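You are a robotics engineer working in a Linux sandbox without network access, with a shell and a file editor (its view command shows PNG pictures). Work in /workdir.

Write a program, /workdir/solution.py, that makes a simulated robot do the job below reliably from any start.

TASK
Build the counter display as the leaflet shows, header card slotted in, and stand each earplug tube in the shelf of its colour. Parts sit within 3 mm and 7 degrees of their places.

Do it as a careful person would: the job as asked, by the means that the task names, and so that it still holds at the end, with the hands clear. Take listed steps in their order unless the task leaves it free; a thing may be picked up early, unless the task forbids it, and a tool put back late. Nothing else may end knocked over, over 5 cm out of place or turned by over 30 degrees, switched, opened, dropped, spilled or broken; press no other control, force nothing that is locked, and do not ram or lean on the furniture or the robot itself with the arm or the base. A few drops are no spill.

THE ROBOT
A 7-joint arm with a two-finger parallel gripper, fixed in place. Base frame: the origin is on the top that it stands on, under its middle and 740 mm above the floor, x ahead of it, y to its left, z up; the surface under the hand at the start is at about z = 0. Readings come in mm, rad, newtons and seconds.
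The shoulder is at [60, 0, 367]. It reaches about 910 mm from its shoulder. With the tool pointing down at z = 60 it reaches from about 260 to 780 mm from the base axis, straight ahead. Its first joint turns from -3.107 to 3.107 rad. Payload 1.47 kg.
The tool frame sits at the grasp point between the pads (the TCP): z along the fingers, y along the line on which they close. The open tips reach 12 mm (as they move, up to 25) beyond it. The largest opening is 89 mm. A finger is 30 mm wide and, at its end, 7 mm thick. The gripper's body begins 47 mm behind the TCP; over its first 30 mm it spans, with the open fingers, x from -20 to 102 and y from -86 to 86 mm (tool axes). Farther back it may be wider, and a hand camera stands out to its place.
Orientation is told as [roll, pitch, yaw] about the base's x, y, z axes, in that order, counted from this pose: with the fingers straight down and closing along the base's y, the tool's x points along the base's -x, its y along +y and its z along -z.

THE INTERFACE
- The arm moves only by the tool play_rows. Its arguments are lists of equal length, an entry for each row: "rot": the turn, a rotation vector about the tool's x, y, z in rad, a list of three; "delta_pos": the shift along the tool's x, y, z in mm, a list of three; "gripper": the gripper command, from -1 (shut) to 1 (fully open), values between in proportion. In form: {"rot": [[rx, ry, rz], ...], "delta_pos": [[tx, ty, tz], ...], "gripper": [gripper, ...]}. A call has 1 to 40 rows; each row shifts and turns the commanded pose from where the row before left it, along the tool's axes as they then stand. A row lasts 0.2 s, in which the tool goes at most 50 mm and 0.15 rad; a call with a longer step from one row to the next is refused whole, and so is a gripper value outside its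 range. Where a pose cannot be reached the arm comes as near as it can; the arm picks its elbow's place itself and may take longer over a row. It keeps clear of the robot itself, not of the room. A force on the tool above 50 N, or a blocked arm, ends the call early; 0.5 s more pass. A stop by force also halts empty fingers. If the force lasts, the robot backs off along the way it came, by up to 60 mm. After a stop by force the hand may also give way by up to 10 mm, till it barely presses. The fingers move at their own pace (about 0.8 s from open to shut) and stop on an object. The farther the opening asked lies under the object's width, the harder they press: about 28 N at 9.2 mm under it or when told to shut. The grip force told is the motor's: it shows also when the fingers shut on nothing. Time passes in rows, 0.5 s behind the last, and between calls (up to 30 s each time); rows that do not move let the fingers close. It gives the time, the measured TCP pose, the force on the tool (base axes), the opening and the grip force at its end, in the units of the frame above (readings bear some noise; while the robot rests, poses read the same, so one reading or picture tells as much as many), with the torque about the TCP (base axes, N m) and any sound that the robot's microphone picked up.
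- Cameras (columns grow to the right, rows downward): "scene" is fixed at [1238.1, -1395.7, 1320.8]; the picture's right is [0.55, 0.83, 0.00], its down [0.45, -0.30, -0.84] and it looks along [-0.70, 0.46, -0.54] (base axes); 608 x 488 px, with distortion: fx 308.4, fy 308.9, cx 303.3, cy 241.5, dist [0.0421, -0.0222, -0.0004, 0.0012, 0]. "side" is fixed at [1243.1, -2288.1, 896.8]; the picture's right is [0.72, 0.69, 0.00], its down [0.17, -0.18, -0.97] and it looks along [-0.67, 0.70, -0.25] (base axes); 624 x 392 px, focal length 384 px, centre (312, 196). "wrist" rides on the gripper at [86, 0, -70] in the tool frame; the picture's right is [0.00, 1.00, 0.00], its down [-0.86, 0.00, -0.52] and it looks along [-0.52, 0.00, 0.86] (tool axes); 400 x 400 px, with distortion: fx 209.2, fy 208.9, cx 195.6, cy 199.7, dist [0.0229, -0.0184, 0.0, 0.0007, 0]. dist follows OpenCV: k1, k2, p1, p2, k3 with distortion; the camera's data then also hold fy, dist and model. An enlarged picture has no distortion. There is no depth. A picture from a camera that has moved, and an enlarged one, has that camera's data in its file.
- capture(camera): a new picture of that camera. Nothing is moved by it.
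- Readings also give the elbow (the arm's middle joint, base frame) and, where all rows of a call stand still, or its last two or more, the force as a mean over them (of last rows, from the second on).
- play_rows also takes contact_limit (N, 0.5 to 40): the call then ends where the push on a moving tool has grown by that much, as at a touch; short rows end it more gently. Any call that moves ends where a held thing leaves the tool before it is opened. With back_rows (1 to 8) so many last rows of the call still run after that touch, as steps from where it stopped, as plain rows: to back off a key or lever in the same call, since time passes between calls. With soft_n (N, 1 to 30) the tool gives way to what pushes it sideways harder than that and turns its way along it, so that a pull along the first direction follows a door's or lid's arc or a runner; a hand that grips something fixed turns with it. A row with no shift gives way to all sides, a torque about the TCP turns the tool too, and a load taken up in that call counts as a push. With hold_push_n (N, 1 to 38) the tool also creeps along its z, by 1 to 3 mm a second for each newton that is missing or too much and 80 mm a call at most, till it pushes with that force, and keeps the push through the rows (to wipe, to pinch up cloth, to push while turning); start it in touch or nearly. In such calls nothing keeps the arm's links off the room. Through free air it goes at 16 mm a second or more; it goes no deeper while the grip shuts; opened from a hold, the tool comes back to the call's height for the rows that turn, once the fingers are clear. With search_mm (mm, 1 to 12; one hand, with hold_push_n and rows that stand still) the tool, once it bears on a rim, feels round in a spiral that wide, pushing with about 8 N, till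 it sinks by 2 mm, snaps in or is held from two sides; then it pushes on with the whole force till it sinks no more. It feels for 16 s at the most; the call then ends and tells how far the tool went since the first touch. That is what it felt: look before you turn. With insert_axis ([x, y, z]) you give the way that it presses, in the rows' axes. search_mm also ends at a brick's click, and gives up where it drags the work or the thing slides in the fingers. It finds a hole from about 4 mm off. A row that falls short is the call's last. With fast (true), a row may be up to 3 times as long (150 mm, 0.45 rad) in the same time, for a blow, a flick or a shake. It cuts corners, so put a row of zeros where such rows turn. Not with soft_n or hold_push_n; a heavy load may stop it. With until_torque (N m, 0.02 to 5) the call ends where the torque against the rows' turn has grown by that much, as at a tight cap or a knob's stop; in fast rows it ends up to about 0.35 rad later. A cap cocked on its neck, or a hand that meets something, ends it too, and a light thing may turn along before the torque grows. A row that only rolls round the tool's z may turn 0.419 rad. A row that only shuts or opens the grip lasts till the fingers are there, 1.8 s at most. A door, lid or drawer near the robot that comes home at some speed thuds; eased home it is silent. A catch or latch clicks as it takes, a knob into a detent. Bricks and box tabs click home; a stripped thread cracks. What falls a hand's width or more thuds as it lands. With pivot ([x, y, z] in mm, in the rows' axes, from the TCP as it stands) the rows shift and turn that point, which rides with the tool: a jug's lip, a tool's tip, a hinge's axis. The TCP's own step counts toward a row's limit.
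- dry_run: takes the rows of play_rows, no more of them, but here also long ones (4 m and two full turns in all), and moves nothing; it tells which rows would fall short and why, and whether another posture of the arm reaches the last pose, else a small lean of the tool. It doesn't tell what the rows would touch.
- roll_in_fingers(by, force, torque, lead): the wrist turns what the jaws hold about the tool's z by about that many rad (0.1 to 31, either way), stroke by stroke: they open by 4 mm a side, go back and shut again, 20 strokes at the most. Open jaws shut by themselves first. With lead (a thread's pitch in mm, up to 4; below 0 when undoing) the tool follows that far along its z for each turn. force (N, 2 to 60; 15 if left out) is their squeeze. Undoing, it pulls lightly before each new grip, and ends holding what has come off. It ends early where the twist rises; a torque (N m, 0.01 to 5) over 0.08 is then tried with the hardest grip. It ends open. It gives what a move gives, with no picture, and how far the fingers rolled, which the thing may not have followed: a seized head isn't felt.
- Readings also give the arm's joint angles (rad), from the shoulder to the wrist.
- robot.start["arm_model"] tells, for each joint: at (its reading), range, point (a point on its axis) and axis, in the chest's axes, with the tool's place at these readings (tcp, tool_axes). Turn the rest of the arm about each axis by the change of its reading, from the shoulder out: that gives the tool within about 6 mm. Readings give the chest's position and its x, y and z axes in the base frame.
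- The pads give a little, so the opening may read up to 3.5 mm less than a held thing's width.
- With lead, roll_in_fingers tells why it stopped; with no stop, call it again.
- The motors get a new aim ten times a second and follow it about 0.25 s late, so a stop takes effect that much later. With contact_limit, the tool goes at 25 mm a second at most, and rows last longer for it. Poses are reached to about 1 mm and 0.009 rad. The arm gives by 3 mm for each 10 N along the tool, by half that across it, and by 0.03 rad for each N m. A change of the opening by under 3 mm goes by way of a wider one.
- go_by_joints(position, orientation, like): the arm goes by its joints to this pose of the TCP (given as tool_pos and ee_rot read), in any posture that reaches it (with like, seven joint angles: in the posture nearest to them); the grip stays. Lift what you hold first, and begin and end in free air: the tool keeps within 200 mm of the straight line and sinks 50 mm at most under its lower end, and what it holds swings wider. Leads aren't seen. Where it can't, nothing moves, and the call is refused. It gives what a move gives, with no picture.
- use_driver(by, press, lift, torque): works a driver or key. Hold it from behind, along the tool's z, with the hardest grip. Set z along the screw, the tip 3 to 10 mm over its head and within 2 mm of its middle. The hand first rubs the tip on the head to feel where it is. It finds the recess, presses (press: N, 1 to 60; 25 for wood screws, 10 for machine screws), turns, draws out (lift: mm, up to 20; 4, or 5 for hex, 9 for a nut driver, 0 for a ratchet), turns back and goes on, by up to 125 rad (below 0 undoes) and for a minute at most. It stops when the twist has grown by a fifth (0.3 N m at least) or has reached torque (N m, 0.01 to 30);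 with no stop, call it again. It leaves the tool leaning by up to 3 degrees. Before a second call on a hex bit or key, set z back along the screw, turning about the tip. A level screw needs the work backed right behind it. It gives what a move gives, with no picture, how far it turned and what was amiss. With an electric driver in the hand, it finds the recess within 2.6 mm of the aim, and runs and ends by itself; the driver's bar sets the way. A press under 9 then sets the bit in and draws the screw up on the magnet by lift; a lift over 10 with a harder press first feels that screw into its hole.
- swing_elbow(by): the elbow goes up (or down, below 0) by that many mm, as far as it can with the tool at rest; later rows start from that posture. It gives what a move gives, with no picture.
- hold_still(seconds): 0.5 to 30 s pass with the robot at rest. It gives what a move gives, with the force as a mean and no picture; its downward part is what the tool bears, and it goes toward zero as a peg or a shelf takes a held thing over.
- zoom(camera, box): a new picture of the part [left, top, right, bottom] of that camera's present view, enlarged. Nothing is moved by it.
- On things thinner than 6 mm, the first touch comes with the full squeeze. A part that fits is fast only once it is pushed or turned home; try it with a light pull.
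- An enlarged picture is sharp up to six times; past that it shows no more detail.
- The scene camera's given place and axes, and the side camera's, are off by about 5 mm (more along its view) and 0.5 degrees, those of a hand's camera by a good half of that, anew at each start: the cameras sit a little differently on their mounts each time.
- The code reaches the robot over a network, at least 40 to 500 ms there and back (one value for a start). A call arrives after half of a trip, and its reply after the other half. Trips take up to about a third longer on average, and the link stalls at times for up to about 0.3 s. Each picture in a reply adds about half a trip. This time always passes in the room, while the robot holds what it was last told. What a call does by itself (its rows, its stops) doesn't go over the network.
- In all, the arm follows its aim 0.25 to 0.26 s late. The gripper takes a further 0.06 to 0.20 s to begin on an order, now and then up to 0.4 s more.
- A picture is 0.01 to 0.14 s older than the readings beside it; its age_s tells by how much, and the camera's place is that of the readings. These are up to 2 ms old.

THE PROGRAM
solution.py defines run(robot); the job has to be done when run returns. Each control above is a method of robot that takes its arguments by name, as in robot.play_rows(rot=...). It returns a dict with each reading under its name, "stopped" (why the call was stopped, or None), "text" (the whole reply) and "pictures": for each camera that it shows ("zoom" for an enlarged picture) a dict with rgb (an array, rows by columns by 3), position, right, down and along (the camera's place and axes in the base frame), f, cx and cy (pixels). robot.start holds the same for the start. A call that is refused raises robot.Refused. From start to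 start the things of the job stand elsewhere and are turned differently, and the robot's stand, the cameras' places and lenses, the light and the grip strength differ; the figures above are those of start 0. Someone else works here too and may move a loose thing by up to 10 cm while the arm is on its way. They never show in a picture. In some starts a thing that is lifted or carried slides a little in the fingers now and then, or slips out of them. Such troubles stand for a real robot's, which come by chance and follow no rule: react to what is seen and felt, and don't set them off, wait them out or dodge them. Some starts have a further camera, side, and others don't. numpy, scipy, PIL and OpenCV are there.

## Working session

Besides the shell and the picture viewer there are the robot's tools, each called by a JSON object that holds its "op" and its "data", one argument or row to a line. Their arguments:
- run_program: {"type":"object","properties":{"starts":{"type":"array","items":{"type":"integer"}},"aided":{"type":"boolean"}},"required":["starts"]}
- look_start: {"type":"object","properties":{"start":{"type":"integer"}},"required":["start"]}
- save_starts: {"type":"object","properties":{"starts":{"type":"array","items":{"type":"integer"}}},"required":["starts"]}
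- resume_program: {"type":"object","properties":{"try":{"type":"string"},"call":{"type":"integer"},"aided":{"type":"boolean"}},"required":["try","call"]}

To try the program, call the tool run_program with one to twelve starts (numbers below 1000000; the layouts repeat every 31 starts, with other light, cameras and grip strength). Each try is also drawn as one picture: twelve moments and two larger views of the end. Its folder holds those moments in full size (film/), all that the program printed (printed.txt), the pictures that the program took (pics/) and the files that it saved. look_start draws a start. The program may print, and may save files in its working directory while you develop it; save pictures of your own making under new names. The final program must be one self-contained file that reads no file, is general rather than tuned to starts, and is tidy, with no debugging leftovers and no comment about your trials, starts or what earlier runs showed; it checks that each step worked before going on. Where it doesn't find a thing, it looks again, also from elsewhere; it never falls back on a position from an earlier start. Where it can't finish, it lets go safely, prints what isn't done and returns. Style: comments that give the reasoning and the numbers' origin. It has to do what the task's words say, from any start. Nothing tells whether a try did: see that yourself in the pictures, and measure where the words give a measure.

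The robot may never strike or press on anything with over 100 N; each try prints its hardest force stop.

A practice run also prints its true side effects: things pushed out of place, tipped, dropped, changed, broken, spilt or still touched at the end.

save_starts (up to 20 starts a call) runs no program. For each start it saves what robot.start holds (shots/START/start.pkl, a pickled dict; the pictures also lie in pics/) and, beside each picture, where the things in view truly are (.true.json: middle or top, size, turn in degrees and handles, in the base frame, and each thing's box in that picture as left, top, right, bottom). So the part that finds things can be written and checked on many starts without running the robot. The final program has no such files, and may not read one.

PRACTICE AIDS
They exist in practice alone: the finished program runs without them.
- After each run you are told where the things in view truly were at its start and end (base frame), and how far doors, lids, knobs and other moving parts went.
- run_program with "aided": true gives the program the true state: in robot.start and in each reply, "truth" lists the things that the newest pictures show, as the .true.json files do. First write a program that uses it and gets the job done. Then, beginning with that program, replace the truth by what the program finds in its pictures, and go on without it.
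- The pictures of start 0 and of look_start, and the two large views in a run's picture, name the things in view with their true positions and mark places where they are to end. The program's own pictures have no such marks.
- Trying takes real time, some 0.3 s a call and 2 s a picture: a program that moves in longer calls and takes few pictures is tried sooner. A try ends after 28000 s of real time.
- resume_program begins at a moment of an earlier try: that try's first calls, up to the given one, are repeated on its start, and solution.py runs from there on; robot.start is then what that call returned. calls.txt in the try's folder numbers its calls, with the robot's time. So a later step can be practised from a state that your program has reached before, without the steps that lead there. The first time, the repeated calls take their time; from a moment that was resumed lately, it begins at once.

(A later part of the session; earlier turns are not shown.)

```bash
cd /workdir; cat src/c_boxes.py src/d_vision.py src/e_parts.py
```

```text
# ---------------------------------------------------------------------------
# Solids.  Everything that can be touched or can hide something is a set of boxes.
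# ---------------------------------------------------------------------------
SIGNS = np.array(list(itertools.product((-1.0, 1.0), repeat=3)))


class Boxes:
    def __init__(self, poses, halves):
        self.poses, self.halves = np.reshape(poses, (-1, 4, 4)), np.reshape(halves, (-1, 3))

    @staticmethod
    def of(*spans):
        """From (x0, x1, y0, y1, z0, z1) for each box."""
        spans = np.reshape(spans, (-1, 3, 2)).astype(float)
        return Boxes([pose(s.mean(1)) for s in spans], np.abs(spans[..., 1] - spans[..., 0]) / 2)

    def at(self, T):
        return Boxes(T @ self.poses, self.halves)

    def grown(self, by):
        return Boxes(self.poses, self.halves + by)

    def __add__(self, other):
        return Boxes(np.concatenate([self.poses, other.poses]), np.concatenate([self.halves, other.halves]))

    def corners(self):
        return np.array([apply(T, SIGNS * half) for T, half in zip(self.poses, self.halves)])

    def distance(self, points):
        """From each point to each box; below zero inside."""
        local = np.einsum("nji,...nj->...ni", self.poses[:, :3, :3], points[..., None, :] - self.poses[:, :3, 3])
        over = np.abs(local) - self.halves
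        return np.linalg.norm(np.maximum(over, 0), axis=-1) + np.minimum(over.max(-1), 0)

    def clearance(self, placements, others, enough=30.0):
        """The least gap to the other boxes for each placement of these, by separating axes."""
        poses = np.asarray(placements)[:, None] @ self.poses
        radius = np.linalg.norm(self.halves, axis=1)[:, None]
        k, m, n = np.nonzero(others.distance(poses[..., :3, 3]) - radius < enough)
        A, B = poses[k, m, :3, :3].transpose(0, 2, 1), others.poses[n, :3, :3].transpose(0, 2, 1)
        axes = unit(np.concatenate([A, B, np.cross(A[:, :, None], B[:, None]).reshape(-1, 9, 3)], 1))
        apart = (np.abs(axes @ (poses[k, m, :3, 3] - others.poses[n, :3, 3])[..., None])
                 - np.abs(axes @ A.transpose(0, 2, 1)) @ self.halves[m, :, None]
                 - np.abs(axes @ B.transpose(0, 2, 1)) @ others.halves[n, :, None])[..., 0]
        apart[np.linalg.norm(axes, axis=2) < 0.5] = -np.inf  # parallel edges give no axis
        least = np.full(len(poses), enough)
        np.minimum.at(least, k, apart.max(1))
        return least


NOTHING = Boxes([], [])


def finger_boxes(opening):
    """Pads and links in the tool's frame, as measured in the cameras' pictures."""
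    inner, tip = opening / 2, tip_reach(opening)
    return Boxes.of(*[(-half, half, side * inner, side * (inner + thick), tip - low, tip - high)
                      for side in (-1, 1)
                      for half, thick, low, high in ((15.5, 7.5, 0, 39), (9, 15, 8, 40), (14, 20, 38, 53),
                                                     (14, 34, 53, 66), (15, max(42, 68 - inner), 63, 100))])


# The gripper's body, the box at its back, the camera with its stalk, and the wrist.
HAND_BODY = Boxes.of((-27, 27, -53, 53, -47, -85), (-40, 40, -56, 56, -85, -180), (-58, -30, -30, 30, -83, -123),
                     (72, 108, -18, 18, -60, -100), (30, 92, -13, 13, -88, -138), (-46, 46, -46, 46, -180, -295))


def hand_boxes(opening):
    return finger_boxes(opening) + HAND_BODY


# ---------------------------------------------------------------------------
# Pictures.  Only the wrist camera is used: it can go close, and its mounting
# error can be measured, since it stays the same however the hand is turned.
# ---------------------------------------------------------------------------
def ramp(value, middle, width):
    return np.clip(0.5 + (value - middle) / width, 0, 1)


class Lens:
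    """What all pictures share: the camera's pose on the tool and the colour cast."""

    def __init__(self, data, tool):
        axes = Rotation.from_matrix(np.array([data["right"], data["down"], data["along"]]).T).as_matrix()
        self.nominal = inv(tool) @ pose(data["position"], axes)
        self.mount, self.cast = self.nominal, np.zeros(2)

    def balance(self, pictures):
        """The table is grey and fills much of the view: its colour is the cast."""
        chroma = np.concatenate([p.chroma[p.light > 4] for p in pictures])
        for reach in (0.25, 0.12, 0.08, 0.08):
            self.cast = np.median(chroma[np.abs(chroma - self.cast).max(1) < reach], 0)
        for picture in pictures:
            picture.maps.clear()


class Picture:
    def __init__(self, data, lens, tool, opening):
        self.lens, self.tool, self.f = lens, tool, data["f"]
        self.centre = np.array([data["cx"], data["cy"]]) - 0.5  # counted from the first pixel's middle
        self.rgb = cv2.GaussianBlur(data["rgb"].astype(np.float32), (0, 0), 0.6)
        logs = np.log(self.rgb + 5)  # the offset keeps the grain of black things from counting as colour
        self.chroma, self.light = logs[..., [0, 2]] - logs[..., 1:2], np.log(self.rgb.mean(2) + 5)
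        self.maps = {}
        self.hand = finger_boxes(opening).at(tool)

    @property
    def camera(self):
        return self.tool @ self.lens.mount

    def project(self, points):
        """Pixels and depths."""
        p = apply(inv(self.camera), points)
        return self.centre + self.f * p[..., :2] / np.maximum(p[..., 2:], 1.0), p[..., 2]

    def feature(self, name):
        """A map that runs from 0 to 1 with how much a pixel looks like the named material.

        The limits lie midway between the materials' colours in log(R/G) and log(B/G)."""
        if name.startswith("lit ") and name not in self.maps:
            self.maps[name] = self.feature(name[4:]) * np.maximum(self.rgb.max(2) / 60, 0.6)
        if name not in self.maps:
            r, b = np.moveaxis(self.chroma - self.lens.cast.astype(np.float32), 2, 0)
            self.maps[name] = {
                "red": lambda: ramp(np.minimum(r - 0.5, r + 0.6 * b - 0.38), 0, 0.2),
                "green": lambda: ramp(np.minimum.reduce([-r - 0.5 * b - 0.58, -r - 0.2, 0.1 - b]), 0, 0.16),
                "blue": lambda: ramp(np.minimum.reduce([b - r - 0.28, b - 0.08, 0.04 - r]), 0, 0.2),
                "wood": lambda: ramp(np.minimum.reduce([r - b - 0.25, r - 0.05, 0.25 - r - 0.6 * b]), 0, 0.16),
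                "warm": lambda: (self.rgb[..., 0] - self.rgb[..., 2]) / 60,
                "cold": lambda: (self.rgb[..., 2] - self.rgb[..., 0]) / 60,
                "brown": lambda: r / 0.12,
                "light": lambda: self.light / 0.35,
                "dark": lambda: -self.light / 0.35,
            }[name]().astype(np.float32)
        return self.maps[name]

    @staticmethod
    def read(image, pixels, outside=np.nan):
        """The image's values at any pixels."""
        places = np.moveaxis(pixels[..., ::-1], -1, 0)
        if image.ndim == 3:
            return np.stack([Picture.read(image[..., c], pixels, outside) for c in range(image.shape[2])], -1)
        return ndimage.map_coordinates(image, places, order=1, cval=outside, prefilter=False)

    def depths(self, boxes):
        """The depth, for each pixel, of the nearest of the boxes and the hand itself."""
        boxes, size = boxes + self.hand, np.array(self.light.shape[::-1])
        nearest = np.full(self.light.shape, 1e4, np.float32)
        nearest[int(max(0, self.centre[1] + 0.64 * self.f)):] = 0  # the camera's own housing
        for T, half, corners in zip(boxes.poses, boxes.halves, boxes.corners()):
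            pixels, depth = self.project(corners)
            low, high = (np.clip(edge, 0, size).astype(int) for edge in (pixels.min(0), pixels.max(0) + 2))
            if depth.max() < 1 or (high <= low).any():
                continue
            view = (inv(T) @ self.camera).astype(np.float32)
            u, v = (((np.arange(low[i], high[i]) - self.centre[i]) / self.f).astype(np.float32) for i in (0, 1))
            enter, leave = 0, np.inf
            for row, reach in zip(view, half.astype(np.float32)):
                slope = 1 / (u * row[0] + v[:, None] * row[1] + row[2] + 1e-9)
                one, other = (-reach - row[3]) * slope, (reach - row[3]) * slope
                enter, leave = np.maximum(enter, np.minimum(one, other)), np.minimum(leave, np.maximum(one, other))
            window = nearest[low[1]:high[1], low[0]:high[0]]
            np.minimum(window, np.where(enter < leave, enter, np.inf), out=window)
        return ndimage.minimum_filter(nearest, 5)  # a little wider, for blur and small errors

    def outline(self, corners, spacing):
        """Points along the outline of a convex solid, and the outward directions in the picture."""
        pixels, depth = self.project(corners)
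        if depth.min() < 15:
            return np.zeros((0, 3)), np.zeros((0, 2))
        ring = cv2.convexHull(pixels.astype(np.float32), returnPoints=False)[:, 0]
        ring = np.append(ring, ring[0])
        run = np.append(0, np.cumsum(np.linalg.norm(np.diff(pixels[ring], axis=0), axis=1)))
        marks = np.arange(0.5, run[-1], max(2.0, spacing * self.f / depth.mean()))
        edge = np.searchsorted(run, marks) - 1
        share = ((marks - run[edge]) / (run[edge + 1] - run[edge]))[:, None]
        a, b = ring[edge], ring[edge + 1]
        return corners[a] + share * (corners[b] - corners[a]), unit(pixels[b] - pixels[a])[:, ::-1] * [1, -1]

    def edges(self, feature, pixels, outward, reach):
        """How far outward, within `reach` pixels, the feature ends; NaN where it doesn't."""
        offsets = np.arange(-np.ceil(reach) - 4, np.ceil(reach) + 5)
        line = pixels[:, None] + offsets[:, None] * outward[:, None]
        value, rgb = np.nan_to_num(self.read(self.feature(feature), line), nan=-99), self.read(self.rgb, line, 0)
        fall = np.where(value[:, 6:-2] > -99, value[:, 2:-6] - value[:, 6:-2], 0)
        steep = np.linalg.norm(rgb[:, 2:] - rgb[:, :-2], axis=2)
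        near = 1 - 0.4 * (offsets[4:-4] / (reach + 1)) ** 2
        best = (np.clip(fall, 0, 1) * near * steep[:, 3:-3] ** 0.3).argmax(1)
        # A colour limit is crossed off the true edge; the steepest change of the raw colour is not.
        around = best[:, None] + np.arange(1, 6)
        weight = np.take_along_axis(steep, around, 1) ** 3 + 1e-9
        found = (weight * offsets[around + 1]).sum(1) / weight.sum(1)
        return np.where(fall[np.arange(len(best)), best] > 0.4, found, np.nan)


Fit = collections.namedtuple("Fit", "pose share found sought")


def fit(pictures, shapes, guess, leeway, reaches=(6, 3, 1.5), hiding=NOTHING, lens_leeway=None, spacing=2.0,
        about=None):
    """Moves a thing so that its outlines lie on the edges in the pictures.

    shapes: (feature, corners of a convex solid in the thing's frame).
    leeway: how far the thing may be from the guess, along and about its own axes or those of `about`.
    reaches: how far (mm) edges are sought, round by round.  With lens_leeway the camera's
    mounting error is fitted too.  Tells the pose and how much of the outline was found."""
    if about is not None:
        local = inv(about) @ guess
        result = fit(pictures, [(f, apply(local, c)) for f, c in shapes], about, leeway, reaches, hiding, None, spacing)
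        return result._replace(pose=result.pose @ local)
    lens, T = pictures[0].lens, guess.copy()
    stiffness = 1 / np.append(leeway, [1e-6] * 6 if lens_leeway is None else lens_leeway) ** 2
    covers = [picture.depths(hiding) for picture in pictures]
    for reach in reaches:
        rows, misses, noises, sought = [], [], [], 0
        for picture, cover in zip(pictures, covers):
            for feature, corners in shapes:
                points, outward = picture.outline(apply(T, corners), spacing)
                pixels, depth = picture.project(points)
                seen = picture.read(cover, pixels, 0) > depth - 4
                if not seen.any():
                    continue
                points, outward, pixels, depth = points[seen], outward[seen], pixels[seen], depth[seen]
                scale = depth / picture.f
                found = picture.edges(feature, pixels, outward, max(2.0, reach / scale.mean()))
                # An edge point spans a plane with the camera; the outline's point has to lie in it.
                plane = np.column_stack([outward, -((outward * (pixels - picture.centre)).sum(1) + found) / picture.f])
                plane, local = unit(plane), apply(inv(picture.camera), points)
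                own = plane @ picture.camera[:3, :3].T @ guess[:3, :3]
                lever = (points - T[:3, 3]) @ guess[:3, :3]
                good = np.isfinite(found)
                rows.append(np.hstack([own, np.cross(lever, own), -plane, -np.cross(local, plane)])[good])
                misses.append((plane * local).sum(1)[good])
                noises.append(np.hypot(0.5 * scale, 0.15)[good])
                sought += len(points)
        if sum(map(len, misses)) < 8:
            return Fit(guess, 0.0, 0, sought)
        rows, misses, noises = (np.concatenate(x) for x in (rows, misses, noises))
        moved, error = inv(guess) @ T, np.eye(4) if lens_leeway is None else inv(lens.nominal) @ lens.mount
        so_far = np.concatenate([moved[:3, 3], turn_of(moved), error[:3, 3], turn_of(error)])
        step = np.zeros(12)
        for slack in np.linspace(reach / 2, reach / 10, 6):
            # Neighbouring points err alike, so eight of them count as one.
            weight = 1 / (8 * noises ** 2) / (1 + ((misses + rows @ step) / np.hypot(slack, noises)) ** 2) ** 2
            step = -np.linalg.solve(rows.T * weight @ rows + np.diag(stiffness),
                                    rows.T @ (weight * misses) + stiffness * so_far)
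        T = guess @ pose(moved[:3, 3] + step[:3], turn(step[3:6]) @ moved[:3, :3])
        if lens_leeway is not None:
            lens.mount = lens.mount @ pose(step[6:9], turn(step[9:]))
    found = np.sum(np.abs(misses + rows @ step) < 2 * noises + 0.3)
    return Fit(T, found / sought, found, sought)


# ---------------------------------------------------------------------------
# The parts.  Sizes are measured from close-up pictures of them.  The board's frame has
# its origin on the table under the plinth's middle, x to the right and y to the leaflet.
# ---------------------------------------------------------------------------
COLOURS = ("red", "green", "blue")
BOARD_TOP, PLINTH_TOP, SLOT_FLOOR = 11.0, 27.0, 16.0
SLOT_X = 75.0                                     # of the plinth's, the shelves' and the card's slots
STEPS = ((-46.0, 24.0), (-8.0, 49.0), (30.0, 74.0))  # a side's tabs (y) and the steps under them (z)
FORK_Y, FORK_FLOOR, NOTCH_TOP = 57.0, 100.0, 22.0
HOLES_X, HOLE_DEPTH = (-40.0, 0.0, 40.0), 12.0
SHELF_HALF = np.array([90.0, 17.0, 7.5])
TUBE_RADIUS, TUBE_HALF, TUBE_SEAM = 9.0, 23.5, 10.5
SIDE_HOLDERS_X, CARD_HOLDER = (-170.0, -250.0), (-210.0, 112.0)


def block(*span):
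    return Boxes.of(span).corners()[0]


def prism(outline, low, high):
    return np.array([(x, y, z) for x, y in outline for z in (low, high)])


def circle(radius, count=24):
    angles = np.arange(count) * 2 * np.pi / count
    return radius * np.column_stack([np.cos(angles), np.sin(angles)])


BOARD = (-340, 340, -140, 140, 0, BOARD_TOP)
RACKS = ((110.5, 321, -126.4, -94, BOARD_TOP, 21.6), (-299.7, -131.2, -126.4, -94, BOARD_TOP, 21.6))
HOLDERS = tuple((x - 12, x + 12, -73, 73, BOARD_TOP, 21) for x in SIDE_HOLDERS_X) + (
    (-260, -158, 102, 123, BOARD_TOP, 23),)
PLINTH = (-95, 95, -80, 80, BOARD_TOP, PLINTH_TOP)
FITTINGS = Boxes.of(*RACKS, *HOLDERS, PLINTH, (-105, 105, -90, 90, BOARD_TOP, 19))
BOARD_SHAPES = [("warm", block(*BOARD[:4], BOARD_TOP - 0.1, BOARD_TOP))] + [("cold", block(*r)) for r in RACKS]
PLINTH_SHAPES = [("brown", block(*PLINTH))] + [
    ("dark", block(x - 3.7, x + 3.7, -66.3, 66.3, PLINTH_TOP - 0.6, PLINTH_TOP - 0.5)) for x in (-SLOT_X, SLOT_X)]
ROBOT_BOXES = Boxes.of((-150, 139, -134, 217, 0, 104), (8, 112, -52, 52, 104, 430))  # its plate and column
TABLE = Boxes.of((-1500, 1500, -1500, 1500, -100, 0))
WALL = Boxes.of((-900, 900, 390, 490, 0, 1200))

# The leaflet's frame: origin where its sheet, leaning back by 30 degrees, would meet the table.
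SHEET = pose(axes=turn(EX * np.pi / 3))
LEAFLET_BOXES = Boxes.of((-211, 211, 4, 306, -8, 0)).at(SHEET) + Boxes.of((-211, 211, 5, 197, 0, 6))
DRAWINGS = [apply(SHEET, prism(outline, -0.1, 0)) for outline in (
    ((60, 17), (141, 17), (141, 86), (60, 86)),                            # the display from above
    ((-137, 37), (-93, 17), (-64, 39), (-68, 77), (-114, 93), (-121, 68)),  # the finished display
    ((-197, 220), (-140, 197), (-105, 224), (-162, 249)))]                 # the plinth
STEP_DRAWINGS = apply(SHEET, block(-205, 205, 100, 280, -0.1, 0))
DRAWN_ROWS = (31.5, 48.0, 64.5)  # of the three shelves in the view from above, front to back


class Thing:
    """A loose part: its pose is None while it isn't known."""
    width, boxes = 0.0, NOTHING
    slack = (13.0, 8.0)  # by how much the fingers open wider than it: as a rule, and where it is tight
    across = EY          # the axis along which the fingers close on it
    seated_within = 2.0  # how near to its full depth it has to get
    depth = 0.0          # how far it goes down from where it may first touch the display
    rests = (0.0,)       # turns about its x in which a search for it begins
    lies = ()            # how it can be put down: its axes, the height of its origin, a cost

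    def __init__(self, colour=None, T=None):
        self.colour, self.pose, self.placed = colour, T, False

    def alike(self, T):
        """The poses that can't be told from T."""
        return T[None]

    def __str__(self):
        return f"{self.colour or ''} {type(self).__name__.lower()}".strip()


class Side(Thing):
    """Origin in the middle of its foot, x across its thickness, y towards the post."""
    width, depth = 5.0, PLINTH_TOP - SLOT_FLOOR
    boxes = Boxes.of(*[(-2.5, 2.5, y - 19, 65, 0, z) for y, z in STEPS],
                     *[(-2.5, 2.5, y - 8, y + 8, z, z + 14) for y, z in STEPS], (-2.5, 2.5, 49, 65, 74, 130))
    corners = block(-2.5, 2.5, -65, 40, 20, 90)
    across, seated_within = EX, 7.0

    def shapes(self, T):
        """Seen along the steps, the upright faces of tabs and steps are darker than the level ones."""
        faces = [(y - 8, z, z + 14) for y, z in STEPS] + [(y - 19, z - 25, z) for y, z in STEPS[1:]]
        return [("dark", block(-2.5, 2.5, y, y + 0.01, low, high)) for y, low, high in faces]


class Card(Thing):
    """Origin in the middle of its foot, the print facing -y."""
    width, depth = 3.0, 40.0
    boxes = Boxes.of((-95, 95, -1.5, 1.5, 12, 80), (-50, 50, -1.5, 1.5, 0, 12))
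    corners = block(-95, 95, -1.5, 1.5, 12, 80)
    seated_within = 7.0

    def __init__(self):
        super().__init__("blue")

    def __str__(self):
        return "header card"

    def shapes(self, T):
        return [("cold", self.corners)]


class Shelf(Thing):
    """Origin in its middle, x along it, the holes facing +z."""
    width, depth = 2 * SHELF_HALF[1], 14.0
    lies, level_within = [(np.eye(3), SHELF_HALF[2], 0.0)], 0.05
    boxes = Boxes([np.eye(4)], [SHELF_HALF])
    corners = prism([corner * (SHELF_HALF[:2] - 3) + corner * np.abs(arc) for corner in SIGNS[:4, 1:]
                     for arc in circle(3, 12)[:4]], -SHELF_HALF[2], SHELF_HALF[2])
    inside = np.array(list(itertools.product(np.linspace(-86, 86, 9), (-13, 0, 13), [SHELF_HALF[2] - 1])))
    sway = np.array([np.inf, 90, 90])

    def alike(self, T):
        return np.array([T, T @ pose(axes=turn(EZ * np.pi))])

    def shapes(self, T):
        """Only faces that look upward are lit well enough to show their colour."""
        lit = np.where(np.abs(T[2, 1:3]) > 0.25, np.sign(T[2, 1:3]), 0)
        outer = np.abs(self.corners[:, 1:]) > SHELF_HALF[1:] - 0.5
        shapes = [("lit " + self.colour, self.corners[(outer & (np.sign(self.corners[:, 1:]) == lit)).any(1)])]
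        if lit[1] > 0:
            shapes += [("dark", prism(circle(9.8) + (x, 0), 7.0, 7.1)) for x in HOLES_X]
        return shapes

    @staticmethod
    def guesses(T):
        """A coloured strip may be its top, level or rolled, or one of its other faces."""
        rolls = ((0, 7.5), (0.45, 9), (-0.45, 9), (np.pi, 7.5), (np.pi / 2, 17))
        return [shifted(T, (7 - under) * EZ) @ pose(axes=turn(EX * roll)) for roll, under in rolls]


class Tube(Thing):
    """Origin in the middle of its body, z towards the cap with its ring."""
    width, depth = 2 * TUBE_RADIUS, HOLE_DEPTH
    lies = [(np.eye(3), TUBE_HALF, 0.0)] + [(turn(EY * way * np.pi / 2), TUBE_RADIUS, 5.0) for way in (1, -1)]
    boxes = Boxes.of((-8.3, 8.3, -8.3, 8.3, -TUBE_HALF, TUBE_HALF), (-4, 4, -4, 4, TUBE_HALF, TUBE_HALF + 7))
    corners = np.vstack([prism(circle(TUBE_RADIUS - 0.3), 0.9 - TUBE_HALF, TUBE_HALF - 1.0),
                         prism(circle(TUBE_RADIUS - 1.2), -TUBE_HALF, TUBE_HALF)])
    inside = np.vstack([prism(circle(6.5, 4), -20, 20), prism(circle(6.5, 4), -7, 7), prism([(0, 0)], -14, 14)])
    sway = np.array([20, 20, np.inf])
    seated_within = 7.0
    rests, level_within = (0.0, 0.0, 0.9, np.pi / 2), 0.15

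    def alike(self, T):
        """Turned about its axis; if it leans or lies, beginning where its y is level."""
        first = np.arctan2(T[2, 1], T[2, 0]) if T[2, 2] < 0.98 else 0.0
        return np.array([T @ pose(axes=turn(EZ * (first + i * np.pi / 12))) for i in range(24)])

    def shapes(self, T):
        return [(self.colour, self.corners)]

    @staticmethod
    def guesses(T):
        return [T if T[2, 2] > 0 else T @ pose(axes=turn(EX * np.pi))]
```

```bash
cd /workdir; cat src/f_find.py src/g_plan.py
```

```text
# ---------------------------------------------------------------------------
# Finding things in sets of pictures
# ---------------------------------------------------------------------------
SLIDING = (20, 20, 0.1, 1e-4, 1e-4, 0.1)  # the leeway of a thing that lies flat
FREE = (5, 5, 5, 0.3, 0.3, 0.3)


def grid(*axes):
    return np.stack(np.meshgrid(*axes, indexing="ij"), -1)


def level(x, y, yaw, z=0.0):
    return pose((x, y, z), turn(EZ * yaw))


def seen_values(pictures, covers, images, points):
    """Each picture's value at the points, 0 where they are hidden or out of view."""
    values = []
    for picture, cover, image in zip(pictures, covers, images):
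        pixels, depth = picture.project(points)
        column, row = (np.clip(pixels[..., i] + 0.5, 0, cover.shape[1 - i] - 1).astype(int) for i in (0, 1))
        seen = (np.abs(pixels[..., 0] - column) < 1) & (np.abs(pixels[..., 1] - row) < 1) & (depth > 15)
        seen &= cover[row, column] > depth - 3
        values.append(image[row, column] * (seen if image.ndim == 2 else seen[..., None]))
    return values


def agreement(values):
    """From -1 to 1: how well the pictures that have a say agree; a lone one counts for little."""
    return sum(values) / (sum(np.abs(v) for v in values) + 1.2)


def find_board(pictures):
    """Slides the board's plan, wood with grey racks on it, over a map of where wood is seen."""
    cell, span = 6.0, np.arange(-1020, 1021, 6.0)
    points = grid(span, span, [BOARD_TOP])[:, :, 0]
    images = [(2 * p.feature("wood") - 1) * (1 - sum(p.feature(c) for c in COLOURS)) for p in pictures]
    wood = agreement(seen_values(pictures, [p.depths(ROBOT_BOXES) for p in pictures], images, points))
    window, best = grid(*[np.arange(-70, 71) * cell] * 2, [BOARD_TOP - 1])[:, :, 0], (0.0, None)
    for yaw in np.radians(np.arange(-180, 180, 4)):
        local = window @ turn(EZ * yaw)
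        edge = Boxes.of(BOARD).distance(local)[..., 0]
        plan = np.where(edge < 0, 1.0, np.where(edge < 30, -2.0, 0.0))
        plan[(Boxes.of(*RACKS).distance(local + 5 * EZ) < 0).any(-1)] = -4.0
        match = cv2.filter2D(wood, -1, plan / np.abs(plan).sum(), borderType=cv2.BORDER_CONSTANT)
        if match.max() > best[0]:
            best = match.max(), level(*points.reshape(-1, 3)[match.argmax(), :2], yaw)
    if best[0] < 0.15:
        return None
    board = fit(pictures, BOARD_SHAPES, best[1], SLIDING, (25, 15, 8, 5), ROBOT_BOXES, spacing=6)
    return board.pose if board.share > 0.2 else None


def find_leaflet(pictures, board, hiding):
    """Seeks the leaflet behind the board by its three darkest drawings."""
    inner = np.vstack([d.mean(0) + share * (d[::2] - d.mean(0)) for d in DRAWINGS for share in (0.3, 0.75)])
    outer = np.vstack([d.mean(0) + 1.35 * (d[::2] - d.mean(0)) for d in DRAWINGS])
    guesses = np.array([board @ level(*g) for g in grid(
        np.arange(-180, 181, 9), np.arange(130, 281, 7), np.arange(-0.24, 0.25, 0.08)).reshape(-1, 3)])
    front = [p for p in pictures if apply(inv(board @ level(0, 175, 0) @ SHEET), p.camera[:3, 3])[2] > 120]
    covers = [p.depths(hiding) for p in front]
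    images = [np.clip(4 * (p.light - ndimage.maximum_filter(p.light, 45)) + 1.6, -1, 1) for p in front]

    def paper(points):
        return agreement(seen_values(front, covers, images, placed(guesses, points))).mean(1)

    if not front:
        return None
    guess = guesses[(paper(outer) - paper(inner)).argmax()]
    leaflet = fit(front, [("dark", d) for d in DRAWINGS], guess, SLIDING, (12, 8, 4, 3), hiding, spacing=4)
    return leaflet.pose if leaflet.share > 0.4 else None


def read_order(pictures, leaflet, hiding):
    """The shelves' colours from front to back, as the leaflet's view from above shows them."""
    rows = apply(leaflet @ SHEET, grid(np.arange(68, 135, 4.0), DRAWN_ROWS, [0.0])[:, :, 0])
    images = [np.stack([p.feature(c) for c in COLOURS], -1) for p in pictures]
    counts = sum(seen_values(pictures, [p.depths(hiding) for p in pictures], images, rows)).sum(0)
    order = [COLOURS[i] for i in counts.argmax(1)]
    return order if len(set(order)) == 3 and (counts.max(1) > 0.6 * counts.sum(1) + 2).all() else None


def placed(poses, points):
    """The points under each of the poses."""
    return points @ poses[:, :3, :3].transpose(0, 2, 1) + poses[:, None, :3, 3]


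class ColourSearch:
    """Finds shelves and tubes as the places that show their colour from every direction."""

    def __init__(self, pictures, hiding, space):
        self.pictures, self.hiding = pictures, hiding
        self.covers = [p.depths(hiding) for p in pictures]
        self.votes = []
        for picture in pictures:
            colours = np.stack([picture.feature(c) for c in COLOURS], -1)
            # A pixel of another part's colour has no say: that part may stand in front.
            self.votes.append(np.where(colours > 0.5, 1, np.where(colours.max(2, keepdims=True) > 0.5, 0, -1)).astype(np.int8))
        self.space = space[self.score(space).max(1) > 0.2]
        self.random = np.random.default_rng(0)

    def score(self, points, channel=slice(None)):
        return agreement(seen_values(self.pictures, self.covers, [v[..., channel] for v in self.votes], points))

    def explain(self, corners, channel=slice(None)):
        """Colour inside this solid's outline is accounted for and points to nothing else."""
        for picture, vote in zip(self.pictures, self.votes):
            pixels, depth = picture.project(corners)
            if depth.min() > 15:
                mask = np.zeros(vote.shape[:2], np.uint8)
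                cv2.fillConvexPoly(mask, cv2.convexHull(pixels.round().astype(np.int32)), 1)
                mask = cv2.dilate(mask, np.ones((5, 5))) > 0
                vote[mask, channel] = np.minimum(vote[mask, channel], 0)

    def find(self, thing):
        """The best pose for the thing, or None: a random search, then a fit to the edges."""
        channel, count = COLOURS.index(thing.colour), 3000
        for _ in range(4):
            seeds = self.space[self.score(self.space, channel) > 0.3]
            if len(seeds) < 3:
                return None
            poses = np.tile(np.eye(4), (count, 1, 1))
            poses[:, :3, :3] = (turn(np.outer(self.random.uniform(0, 2 * np.pi, count), EZ))
                                @ turn(np.outer(self.random.choice(thing.rests, count), EX)))
            poses[:, :3, 3] = self.random.choice(seeds, count)
            for spread in (8, 6, 5, 4, 3, 2, 1.5, 1, 0):
                points = placed(poses, thing.inside)
                scores = np.where(points[..., 2] > 0, self.score(points, channel), -1).mean(1)
                poses = np.repeat(poses[np.argsort(-scores)[:int(5 + 5 * spread)]], 16, 0)
                noise = self.random.normal(0, 0.6 * spread, (len(poses), 6))
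                noise[::16] = 0
                poses[:, :3, :3] = poses[:, :3, :3] @ turn(noise[:, 3:] / thing.sway)
                poses[:, :3, 3] += noise[:, :3]
            if scores.max() < 0.25:
                return None
            fits = [fit(self.pictures, thing.shapes(T), T, FREE, (8, 6, 4, 3, 2), self.hiding)
                    for T in thing.guesses(poses[0])]
            # The first guess is the usual one; another has to fit clearly better.
            best = max(fits, key=lambda f: (2 * f.found - f.sought) * (1.2 if f is fits[0] else 1))
            corners = apply(best.pose, thing.corners)
            # What is real fits its outline and rests on something.
            if best.share > 0.5 and corners[:, 2].min() > -6 and (self.hiding + TABLE).distance(corners).min() < 7:
                self.explain(corners, channel)
                return best.pose
            self.explain(apply(poses[0], thing.corners), channel)
        return None


def cap_evidence(picture, T, hiding):
    """Above 0 if the dark seam between a tube's cap and its body lies towards +z; beyond 1 it is plain."""
    eye = apply(inv(T), picture.camera[:3, 3])
    along, angles = np.arange(-16, 16.1, 0.5), np.arctan2(eye[1], eye[0]) + np.linspace(-0.8, 0.8, 9)
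    points = np.array([[(TUBE_RADIUS * np.cos(a), TUBE_RADIUS * np.sin(a), z) for a in angles] for z in along])
    pixels, depth = picture.project(apply(T, points))
    seen = (picture.read(picture.depths(hiding), pixels, 0) > depth - 4).all(0)
    if not seen.any():
        return 0.0
    light = picture.read(picture.light, pixels)[:, seen].mean(1)
    dip = np.minimum(light[:-8], light[8:]) - light[4:-4]
    upper, lower = (dip[np.abs(along[4:-4] - z) < 2].max() for z in (TUBE_SEAM, -TUBE_SEAM))
    return (upper - lower) / 0.1


def coloured_share(pictures, thing, T, hiding):
    """How much of what should be seen of the thing shows its colour."""
    covers, points = [p.depths(hiding) for p in pictures], apply(T, thing.inside)
    seen = sum(seen_values(pictures, covers, [np.ones(p.light.shape) for p in pictures], points)).sum()
    return sum(seen_values(pictures, covers, [p.feature(thing.colour) for p in pictures], points)).sum() / seen if seen else 1.0


# ---------------------------------------------------------------------------
# Ways to hold each part.  A hold is the tool's pose in the part's frame.  In a square hold
# the pads lie flat on the part, so that it is known how it sits; from any other hold the
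# part is only put down again, somewhere handier.
# ---------------------------------------------------------------------------
Hold = collections.namedtuple("Hold", "tool cost square")


def pad_tips(width):
    return np.array([(x, y, tip_reach(width)) for x in (-15, 15) for y in (-width / 2, width / 2)])


def side_holds():
    """Over the top step, above the centre of mass; the camera looks along the steps."""
    return [Hold(pose((0, y, z), tool_axes(-np.pi / 2, tilt)), 0.03 * abs(y - 17) + 0.03 * (z - 81), True)
            for y in (17, 25) for z in (81, 87) for tilt in (0, 0.15, -0.15, 0.3, 0.45)]


def card_holds():
    return [Hold(pose((0, 0, 80), tool_axes(heading, tilt)), 0.0, True)
            for heading in (0, np.pi) for tilt in (0, 0.15, -0.15, 0.3, -0.3)]


def shelf_holds():
    """Across its width; `depth` is how far the higher finger gets below the top face."""
    holds = []
    for x, tilt, roll, depth in itertools.product((0, 22, -22, 45, -45), np.arange(-4, 5) * 0.15,
                                                  (0, 0.1, -0.1, 0.2, -0.2, 0.28, -0.28, 0.4, -0.4), (12, 9, 6, 3)):
        axes = tool_axes(0, tilt, roll)
        tips = pad_tips(Shelf.width) @ axes.T
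        higher = max(tips[0::2, 2].min(), tips[1::2, 2].min())
        place = np.array([x - tips[:, 0].mean(), -tips[:, 1].mean(), SHELF_HALF[2] - depth - higher])
        holds.append(Hold(pose(place, axes), (x / 40) ** 2 + ((12 - depth) / 6) ** 2 + abs(roll), roll == 0))
    return holds


def tube_holds():
    """At any angle to its axis, with the pads' middle or, where the floor is near, with their tips.

    The pads grip from `low` upward, which leaves the lower end free for the hole."""
    holds, line, tip = [], np.arange(-70, 70, 0.5), tip_reach(Tube.width)
    for tilt in sorted({*range(-24, 25, 2), -9, -7, 7, 9}) * np.array(0.1):
        axes = tool_axes(0, tilt)
        way = np.sign(axes[0, 2])
        shifts = [-axes[0, 2] * (tip - 12)]
        if abs(tilt) > 0.5:
            shifts += [way * (beyond - (way * pad_tips(Tube.width) @ axes[0]).max()) for beyond in (6.5, 4.5)]
        for x, low in itertools.product(shifts, (0, 6, -8)):
            axis = np.column_stack([np.full_like(line, -x), 0 * line, line]) @ axes
            gripped = line[(np.abs(axis[:, 0]) < 15) & (np.abs(axis[:, 2] - tip + 19) < 19)]
            length = min(np.ptp(gripped), TUBE_HALF - low)
            cost = max(0, 20 - length) / 12 + abs(low) / 20 + (0.3 if x == shifts[-1] != shifts[0] else 0)
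            holds.append(Hold(pose((x, 0, low - gripped.min()), axes), cost, True))
    return holds


HOLDS = {Side: side_holds(), Card: card_holds(), Shelf: shelf_holds(), Tube: tube_holds()}

# ---------------------------------------------------------------------------
# What stands where, and which grasps and places are free
# ---------------------------------------------------------------------------
BACK_OFF, LIFT = 55.0, 35.0  # from a grasp along the fingers, which clears every part; straight up
PUTTING_DOWN = 4.0           # the cost of a second grasp, where a tool that leans by 1 rad costs 1
Grasp = collections.namedtuple("Grasp", "frame hold opening cost")
Place = collections.namedtuple("Place", "pose final")


def backed(tools, by=BACK_OFF):
    return tools @ pose((0, 0, -by))


def raised(tools, by):
    return pose((0, 0, by)) @ tools


class World:
    def __init__(self, kinematics, board):
        self.kinematics, self.board, self.plinth = kinematics, board, board
        self.leaflet = board @ level(0, 175, 0)  # it stands behind the board; this does until it has been seen
        self.sides, self.shelves, self.tubes, self.parts = [Side(), Side()], [], [], []
        self.card = Card()
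        self.failed = []  # the tool's poses in grasps that came to nothing

    def follow(self, leaflet, order):
        """Takes the shelves' order from the leaflet."""
        self.leaflet = leaflet
        for side, x in zip(self.sides, SIDE_HOLDERS_X):
            side.pose = self.board @ level(x, 0, 0, BOARD_TOP)
        self.card.pose = self.board @ level(*CARD_HOLDER, 0, BOARD_TOP)
        self.shelves = [Shelf(colour) for colour in order]
        self.tubes = [Tube(colour) for colour in order[::-1] for _ in HOLES_X]  # the top shelf first
        self.parts = self.sides + self.shelves + [self.card]

    def shift(self, board, plinth):
        """What stands on the board or the plinth goes along with it."""
        on_board = Boxes.of(BOARD).at(self.board)
        for thing in self.parts + self.tubes:
            if thing.placed:
                thing.pose = plinth @ inv(self.plinth) @ thing.pose
            elif thing.pose is not None and on_board.distance(thing.pose[:3, 3] * [1, 1, 0])[0] <= 0.5:
                thing.pose = board @ inv(self.board) @ thing.pose
        self.board, self.plinth = board, plinth

    @property
    def floor(self):
        return TABLE + Boxes.of(BOARD).at(self.board)

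    def solids(self, *without, leaflet=True):
        """Everything that stands on the table or the board."""
        boxes = ROBOT_BOXES + (FITTINGS + WALL).at(self.board) + (LEAFLET_BOXES if leaflet else NOTHING).at(self.leaflet)
        for thing in self.parts + self.tubes:
            if thing.pose is not None and thing not in without:
                boxes += thing.boxes.at(thing.pose)
        return boxes

    def hiding(self, *without, leaflet=True):
        return self.solids(*without, leaflet=leaflet) + Boxes.of(BOARD).at(self.board)

    def settle(self, thing, T):
        """A thing that is seen all but level on the table or the board rests exactly so."""
        if T is None:
            return None
        for rest, height, _ in thing.lies:
            up = T[:3, :3] @ rest[2] if rest[2, 2] else unit(EZ - T[2, 2] * T[:3, 2])
            for floor in (0.0, BOARD_TOP):
                if up[2] > np.cos(thing.level_within) and abs(T[2, 3] - height - floor) < 3:
                    return pose((*T[:2, 3], height + floor), turn(np.cross(up, EZ)) @ T[:3, :3])
        return T

    def seat(self, part):
        """Where a side, a shelf or the card belongs, by the leaflet."""
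        if part is self.card:
            return self.plinth @ level(0, FORK_Y, 0, SLOT_FLOOR + FORK_FLOOR - NOTCH_TOP)
        if part in self.sides:
            return self.plinth @ level((SLOT_X, -SLOT_X)[self.sides.index(part)], 0, 0, SLOT_FLOOR)
        y, z = STEPS[self.shelves.index(part)]
        return self.plinth @ level(0, y, 0, SLOT_FLOOR + z + SHELF_HALF[2])

    def shelf_of(self, tube):
        return next(shelf for shelf in self.shelves if shelf.colour == tube.colour)

    def holes(self, tube):
        """The poses of tubes that stand in the shelf of this tube's colour."""
        return [self.shelf_of(tube).pose @ pose((x, 0, SHELF_HALF[2] - HOLE_DEPTH + TUBE_HALF)) for x in HOLES_X]

    def seats(self, thing):
        """All poses in which the thing is in its place."""
        if thing in self.parts:
            return thing.alike(self.seat(thing))
        taken = [tube.pose for tube in self.tubes if tube.placed and tube is not thing]
        return np.concatenate([thing.alike(hole) for hole in self.holes(thing)
                               if all(gap(hole, other)[0] > 15 for other in taken)])

    def loose(self):
        return [thing for thing in self.shelves + self.tubes if not thing.placed and thing.pose is not None]

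    def in_the_way(self, part):
        """Loose things that stand where the part goes, or that the finished display would shut in."""
        display = functools.reduce(Boxes.__add__, [other.boxes.at(self.seat(other)) for other in self.parts])
        for thing in self.loose():
            room = thing.boxes.clearance([thing.pose], display, 100)[0]
            if thing is not part and room < 100:
                solids = self.solids(*self.parts, *self.tubes) + display
                if room < 8 or (thing in self.tubes and self.grasp_costs(thing, solids)[2].min() > 2):
                    yield thing

    def spots(self, thing):
        """Poses in which the thing can be put down for a new grasp, and what each costs."""
        places = apply(self.board, grid([-300, -210, 150, 185, 220, 255, 290], np.arange(-55, 111, 33), [BOARD_TOP]))
        places = np.vstack([places.reshape(-1, 3), apply(self.board, [(x, -185, 0) for x in range(-100, 301, 50)])])
        far = np.linalg.norm(places[:, :2], axis=1)
        solids, poses, costs = self.solids(thing), [np.zeros((0, 4, 4))], [[]]
        for rest, height, cost in thing.lies:
            options = np.array([pose(place + height * EZ, turn(EZ * yaw) @ rest) for place in places
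                                for yaw in turn_of(self.board)[2] + np.arange(12) * np.pi / 6])
            room = thing.boxes.clearance(options, solids, 60)
            price = cost + np.repeat(((far - 520) / 250) ** 2, 12) + (60 - room) / 30
            # All of it has to lie on the board, or all of it off the board.
            outside = Boxes.of(BOARD).at(self.board).distance(placed(options, thing.corners) * [1, 1, 0])[..., 0]
            price[(room < 18) | ((outside.max(1) > 0) & (outside.min(1) < 18))] = np.inf
            if rest[2, 2] < 0.5:  # a tube is laid down so that a slanting grasp from its cap's end can stand it up
                slanting = pose((22 * rest[2, 0], 0, 22), tool_axes(0, -0.7 * rest[2, 0]))
                price += self.rate(options @ slanting, thing.width, thing.width + thing.slack[0], solids)
            best = np.argsort(price)[:min(120, np.isfinite(price).sum())]
            poses.append(options[best])
            costs.append(price[best])
        return np.concatenate(poses), np.concatenate(costs)

    def rate(self, tools, width, opening, solids, above=LIFT):
        """The cost of opening or shutting the fingers at each tool pose; infinite if it can't be done."""
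        cost = np.arccos(np.clip(-tools[:, 2, 2], -1, 1)) ** 2
        cost[cost > 1.1] = np.inf
        for poses, gape in ((tools, width), (tools, opening), (backed(tools, 25), opening), (backed(tools), opening),
                            (raised(tools, above), width)):
            left, hand = np.flatnonzero(np.isfinite(cost)), hand_boxes(gape)
            room = hand.clearance(poses[left], solids + ROBOT_BOXES.grown(10), 8)
            height = hand.clearance(poses[left], self.floor, 1.5)
            cost[left] += np.where((room > 1.5) & (height > -0.5), (8 - room) ** 2 / 60 + 2 * (1.5 - height), np.inf)
        for poses in (tools, backed(tools), raised(tools, above)):
            left = np.flatnonzero(np.isfinite(cost))
            q, reached = self.kinematics.inverse(poses[left])
            # Near a stretched or folded elbow, or the end of the wrist's turn, little is left to correct with.
            strain = np.maximum(0, np.column_stack([0.9 - q[:, 3], 3 * (q[:, 3] - 3.0), np.abs(q[:, 6]) - 2.7]))
            cost[left] += np.where(reached, 0.5 * strain.sum(1) + 0.3 * np.abs(q[:, 2]), np.inf)
        return cost

    def best_place(self, thing, hold, seats, spots, solids, limit=np.inf):
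        """The cheapest place for a thing in this hold, and its cost."""
        grip = thing.width + thing.slack[-1]
        if hold.square and len(seats):
            tools = seats @ hold.tool
            cost = self.rate(tools, thing.width, grip, solids, thing.depth + 10) + 1.5 * (1 - tools[:, 2, 2] ** 2)
            cost[-tools[:, 2, 2] < np.cos(0.85)] = np.inf
            if cost.min() < np.inf:
                return Place(seats[cost.argmin()], True), cost.min()
        if limit < PUTTING_DOWN:
            return None, np.inf
        poses, prices = spots()
        for drop in (0, 4, 8) if len(poses) else ():  # the fingers may reach below the thing
            cost = self.rate(raised(poses, drop) @ hold.tool, thing.width, grip, solids) + prices + PUTTING_DOWN + drop / 4
            if cost.min() < np.inf:
                return Place(raised(poses[cost.argmin()], drop), False), cost.min()
        return None, np.inf

    def grasp_costs(self, thing, solids):
        """The thing's frames, and the best opening and the cost for each frame and hold."""
        frames, holds = thing.alike(thing.pose), HOLDS[type(thing)]
        tools = (frames[:, None] @ np.array([hold.tool for hold in holds])).reshape(-1, 4, 4)
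        openings = thing.width + np.array(thing.slack)
        costs = np.array([self.rate(tools, thing.width, opening, solids) + 0.4 * i for i, opening in enumerate(openings)])
        costs = costs.reshape(len(openings), len(frames), len(holds)) + [hold.cost for hold in holds]
        return frames, openings[costs.argmin(0)], costs.min(0)

    def plan(self, thing, aside=False, without=()):
        """The grasp that is cheapest together with the place that it allows, or None.

        A grasp that has just failed costs extra, so that another way gets its turn."""
        solids = self.solids(thing, *without)
        frames, openings, costs = self.grasp_costs(thing, solids)
        holds, best, least = HOLDS[type(thing)], None, np.inf
        seats, spots = () if aside else self.seats(thing), functools.cache(lambda: self.spots(thing))
        for failed in self.failed:
            tools = frames[:, None] @ np.array([hold.tool for hold in holds])
            unlike = np.linalg.norm((tools - failed)[..., :3, :] / [0.4, 0.4, 0.4, 12], axis=(2, 3))
            costs = costs + 2 * np.exp(-unlike ** 2)
        for h in np.argsort(costs.min(0))[:120]:
            f = costs[:, h].argmin()
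            if costs[f, h] >= least:
                break
            total = costs[f, h] + self.best_place(thing, holds[h], seats, spots, solids, least - costs[f, h])[1]
            if total < least:
                best, least = Grasp(frames[f], holds[h], openings[f, h], total), total
        return best
```

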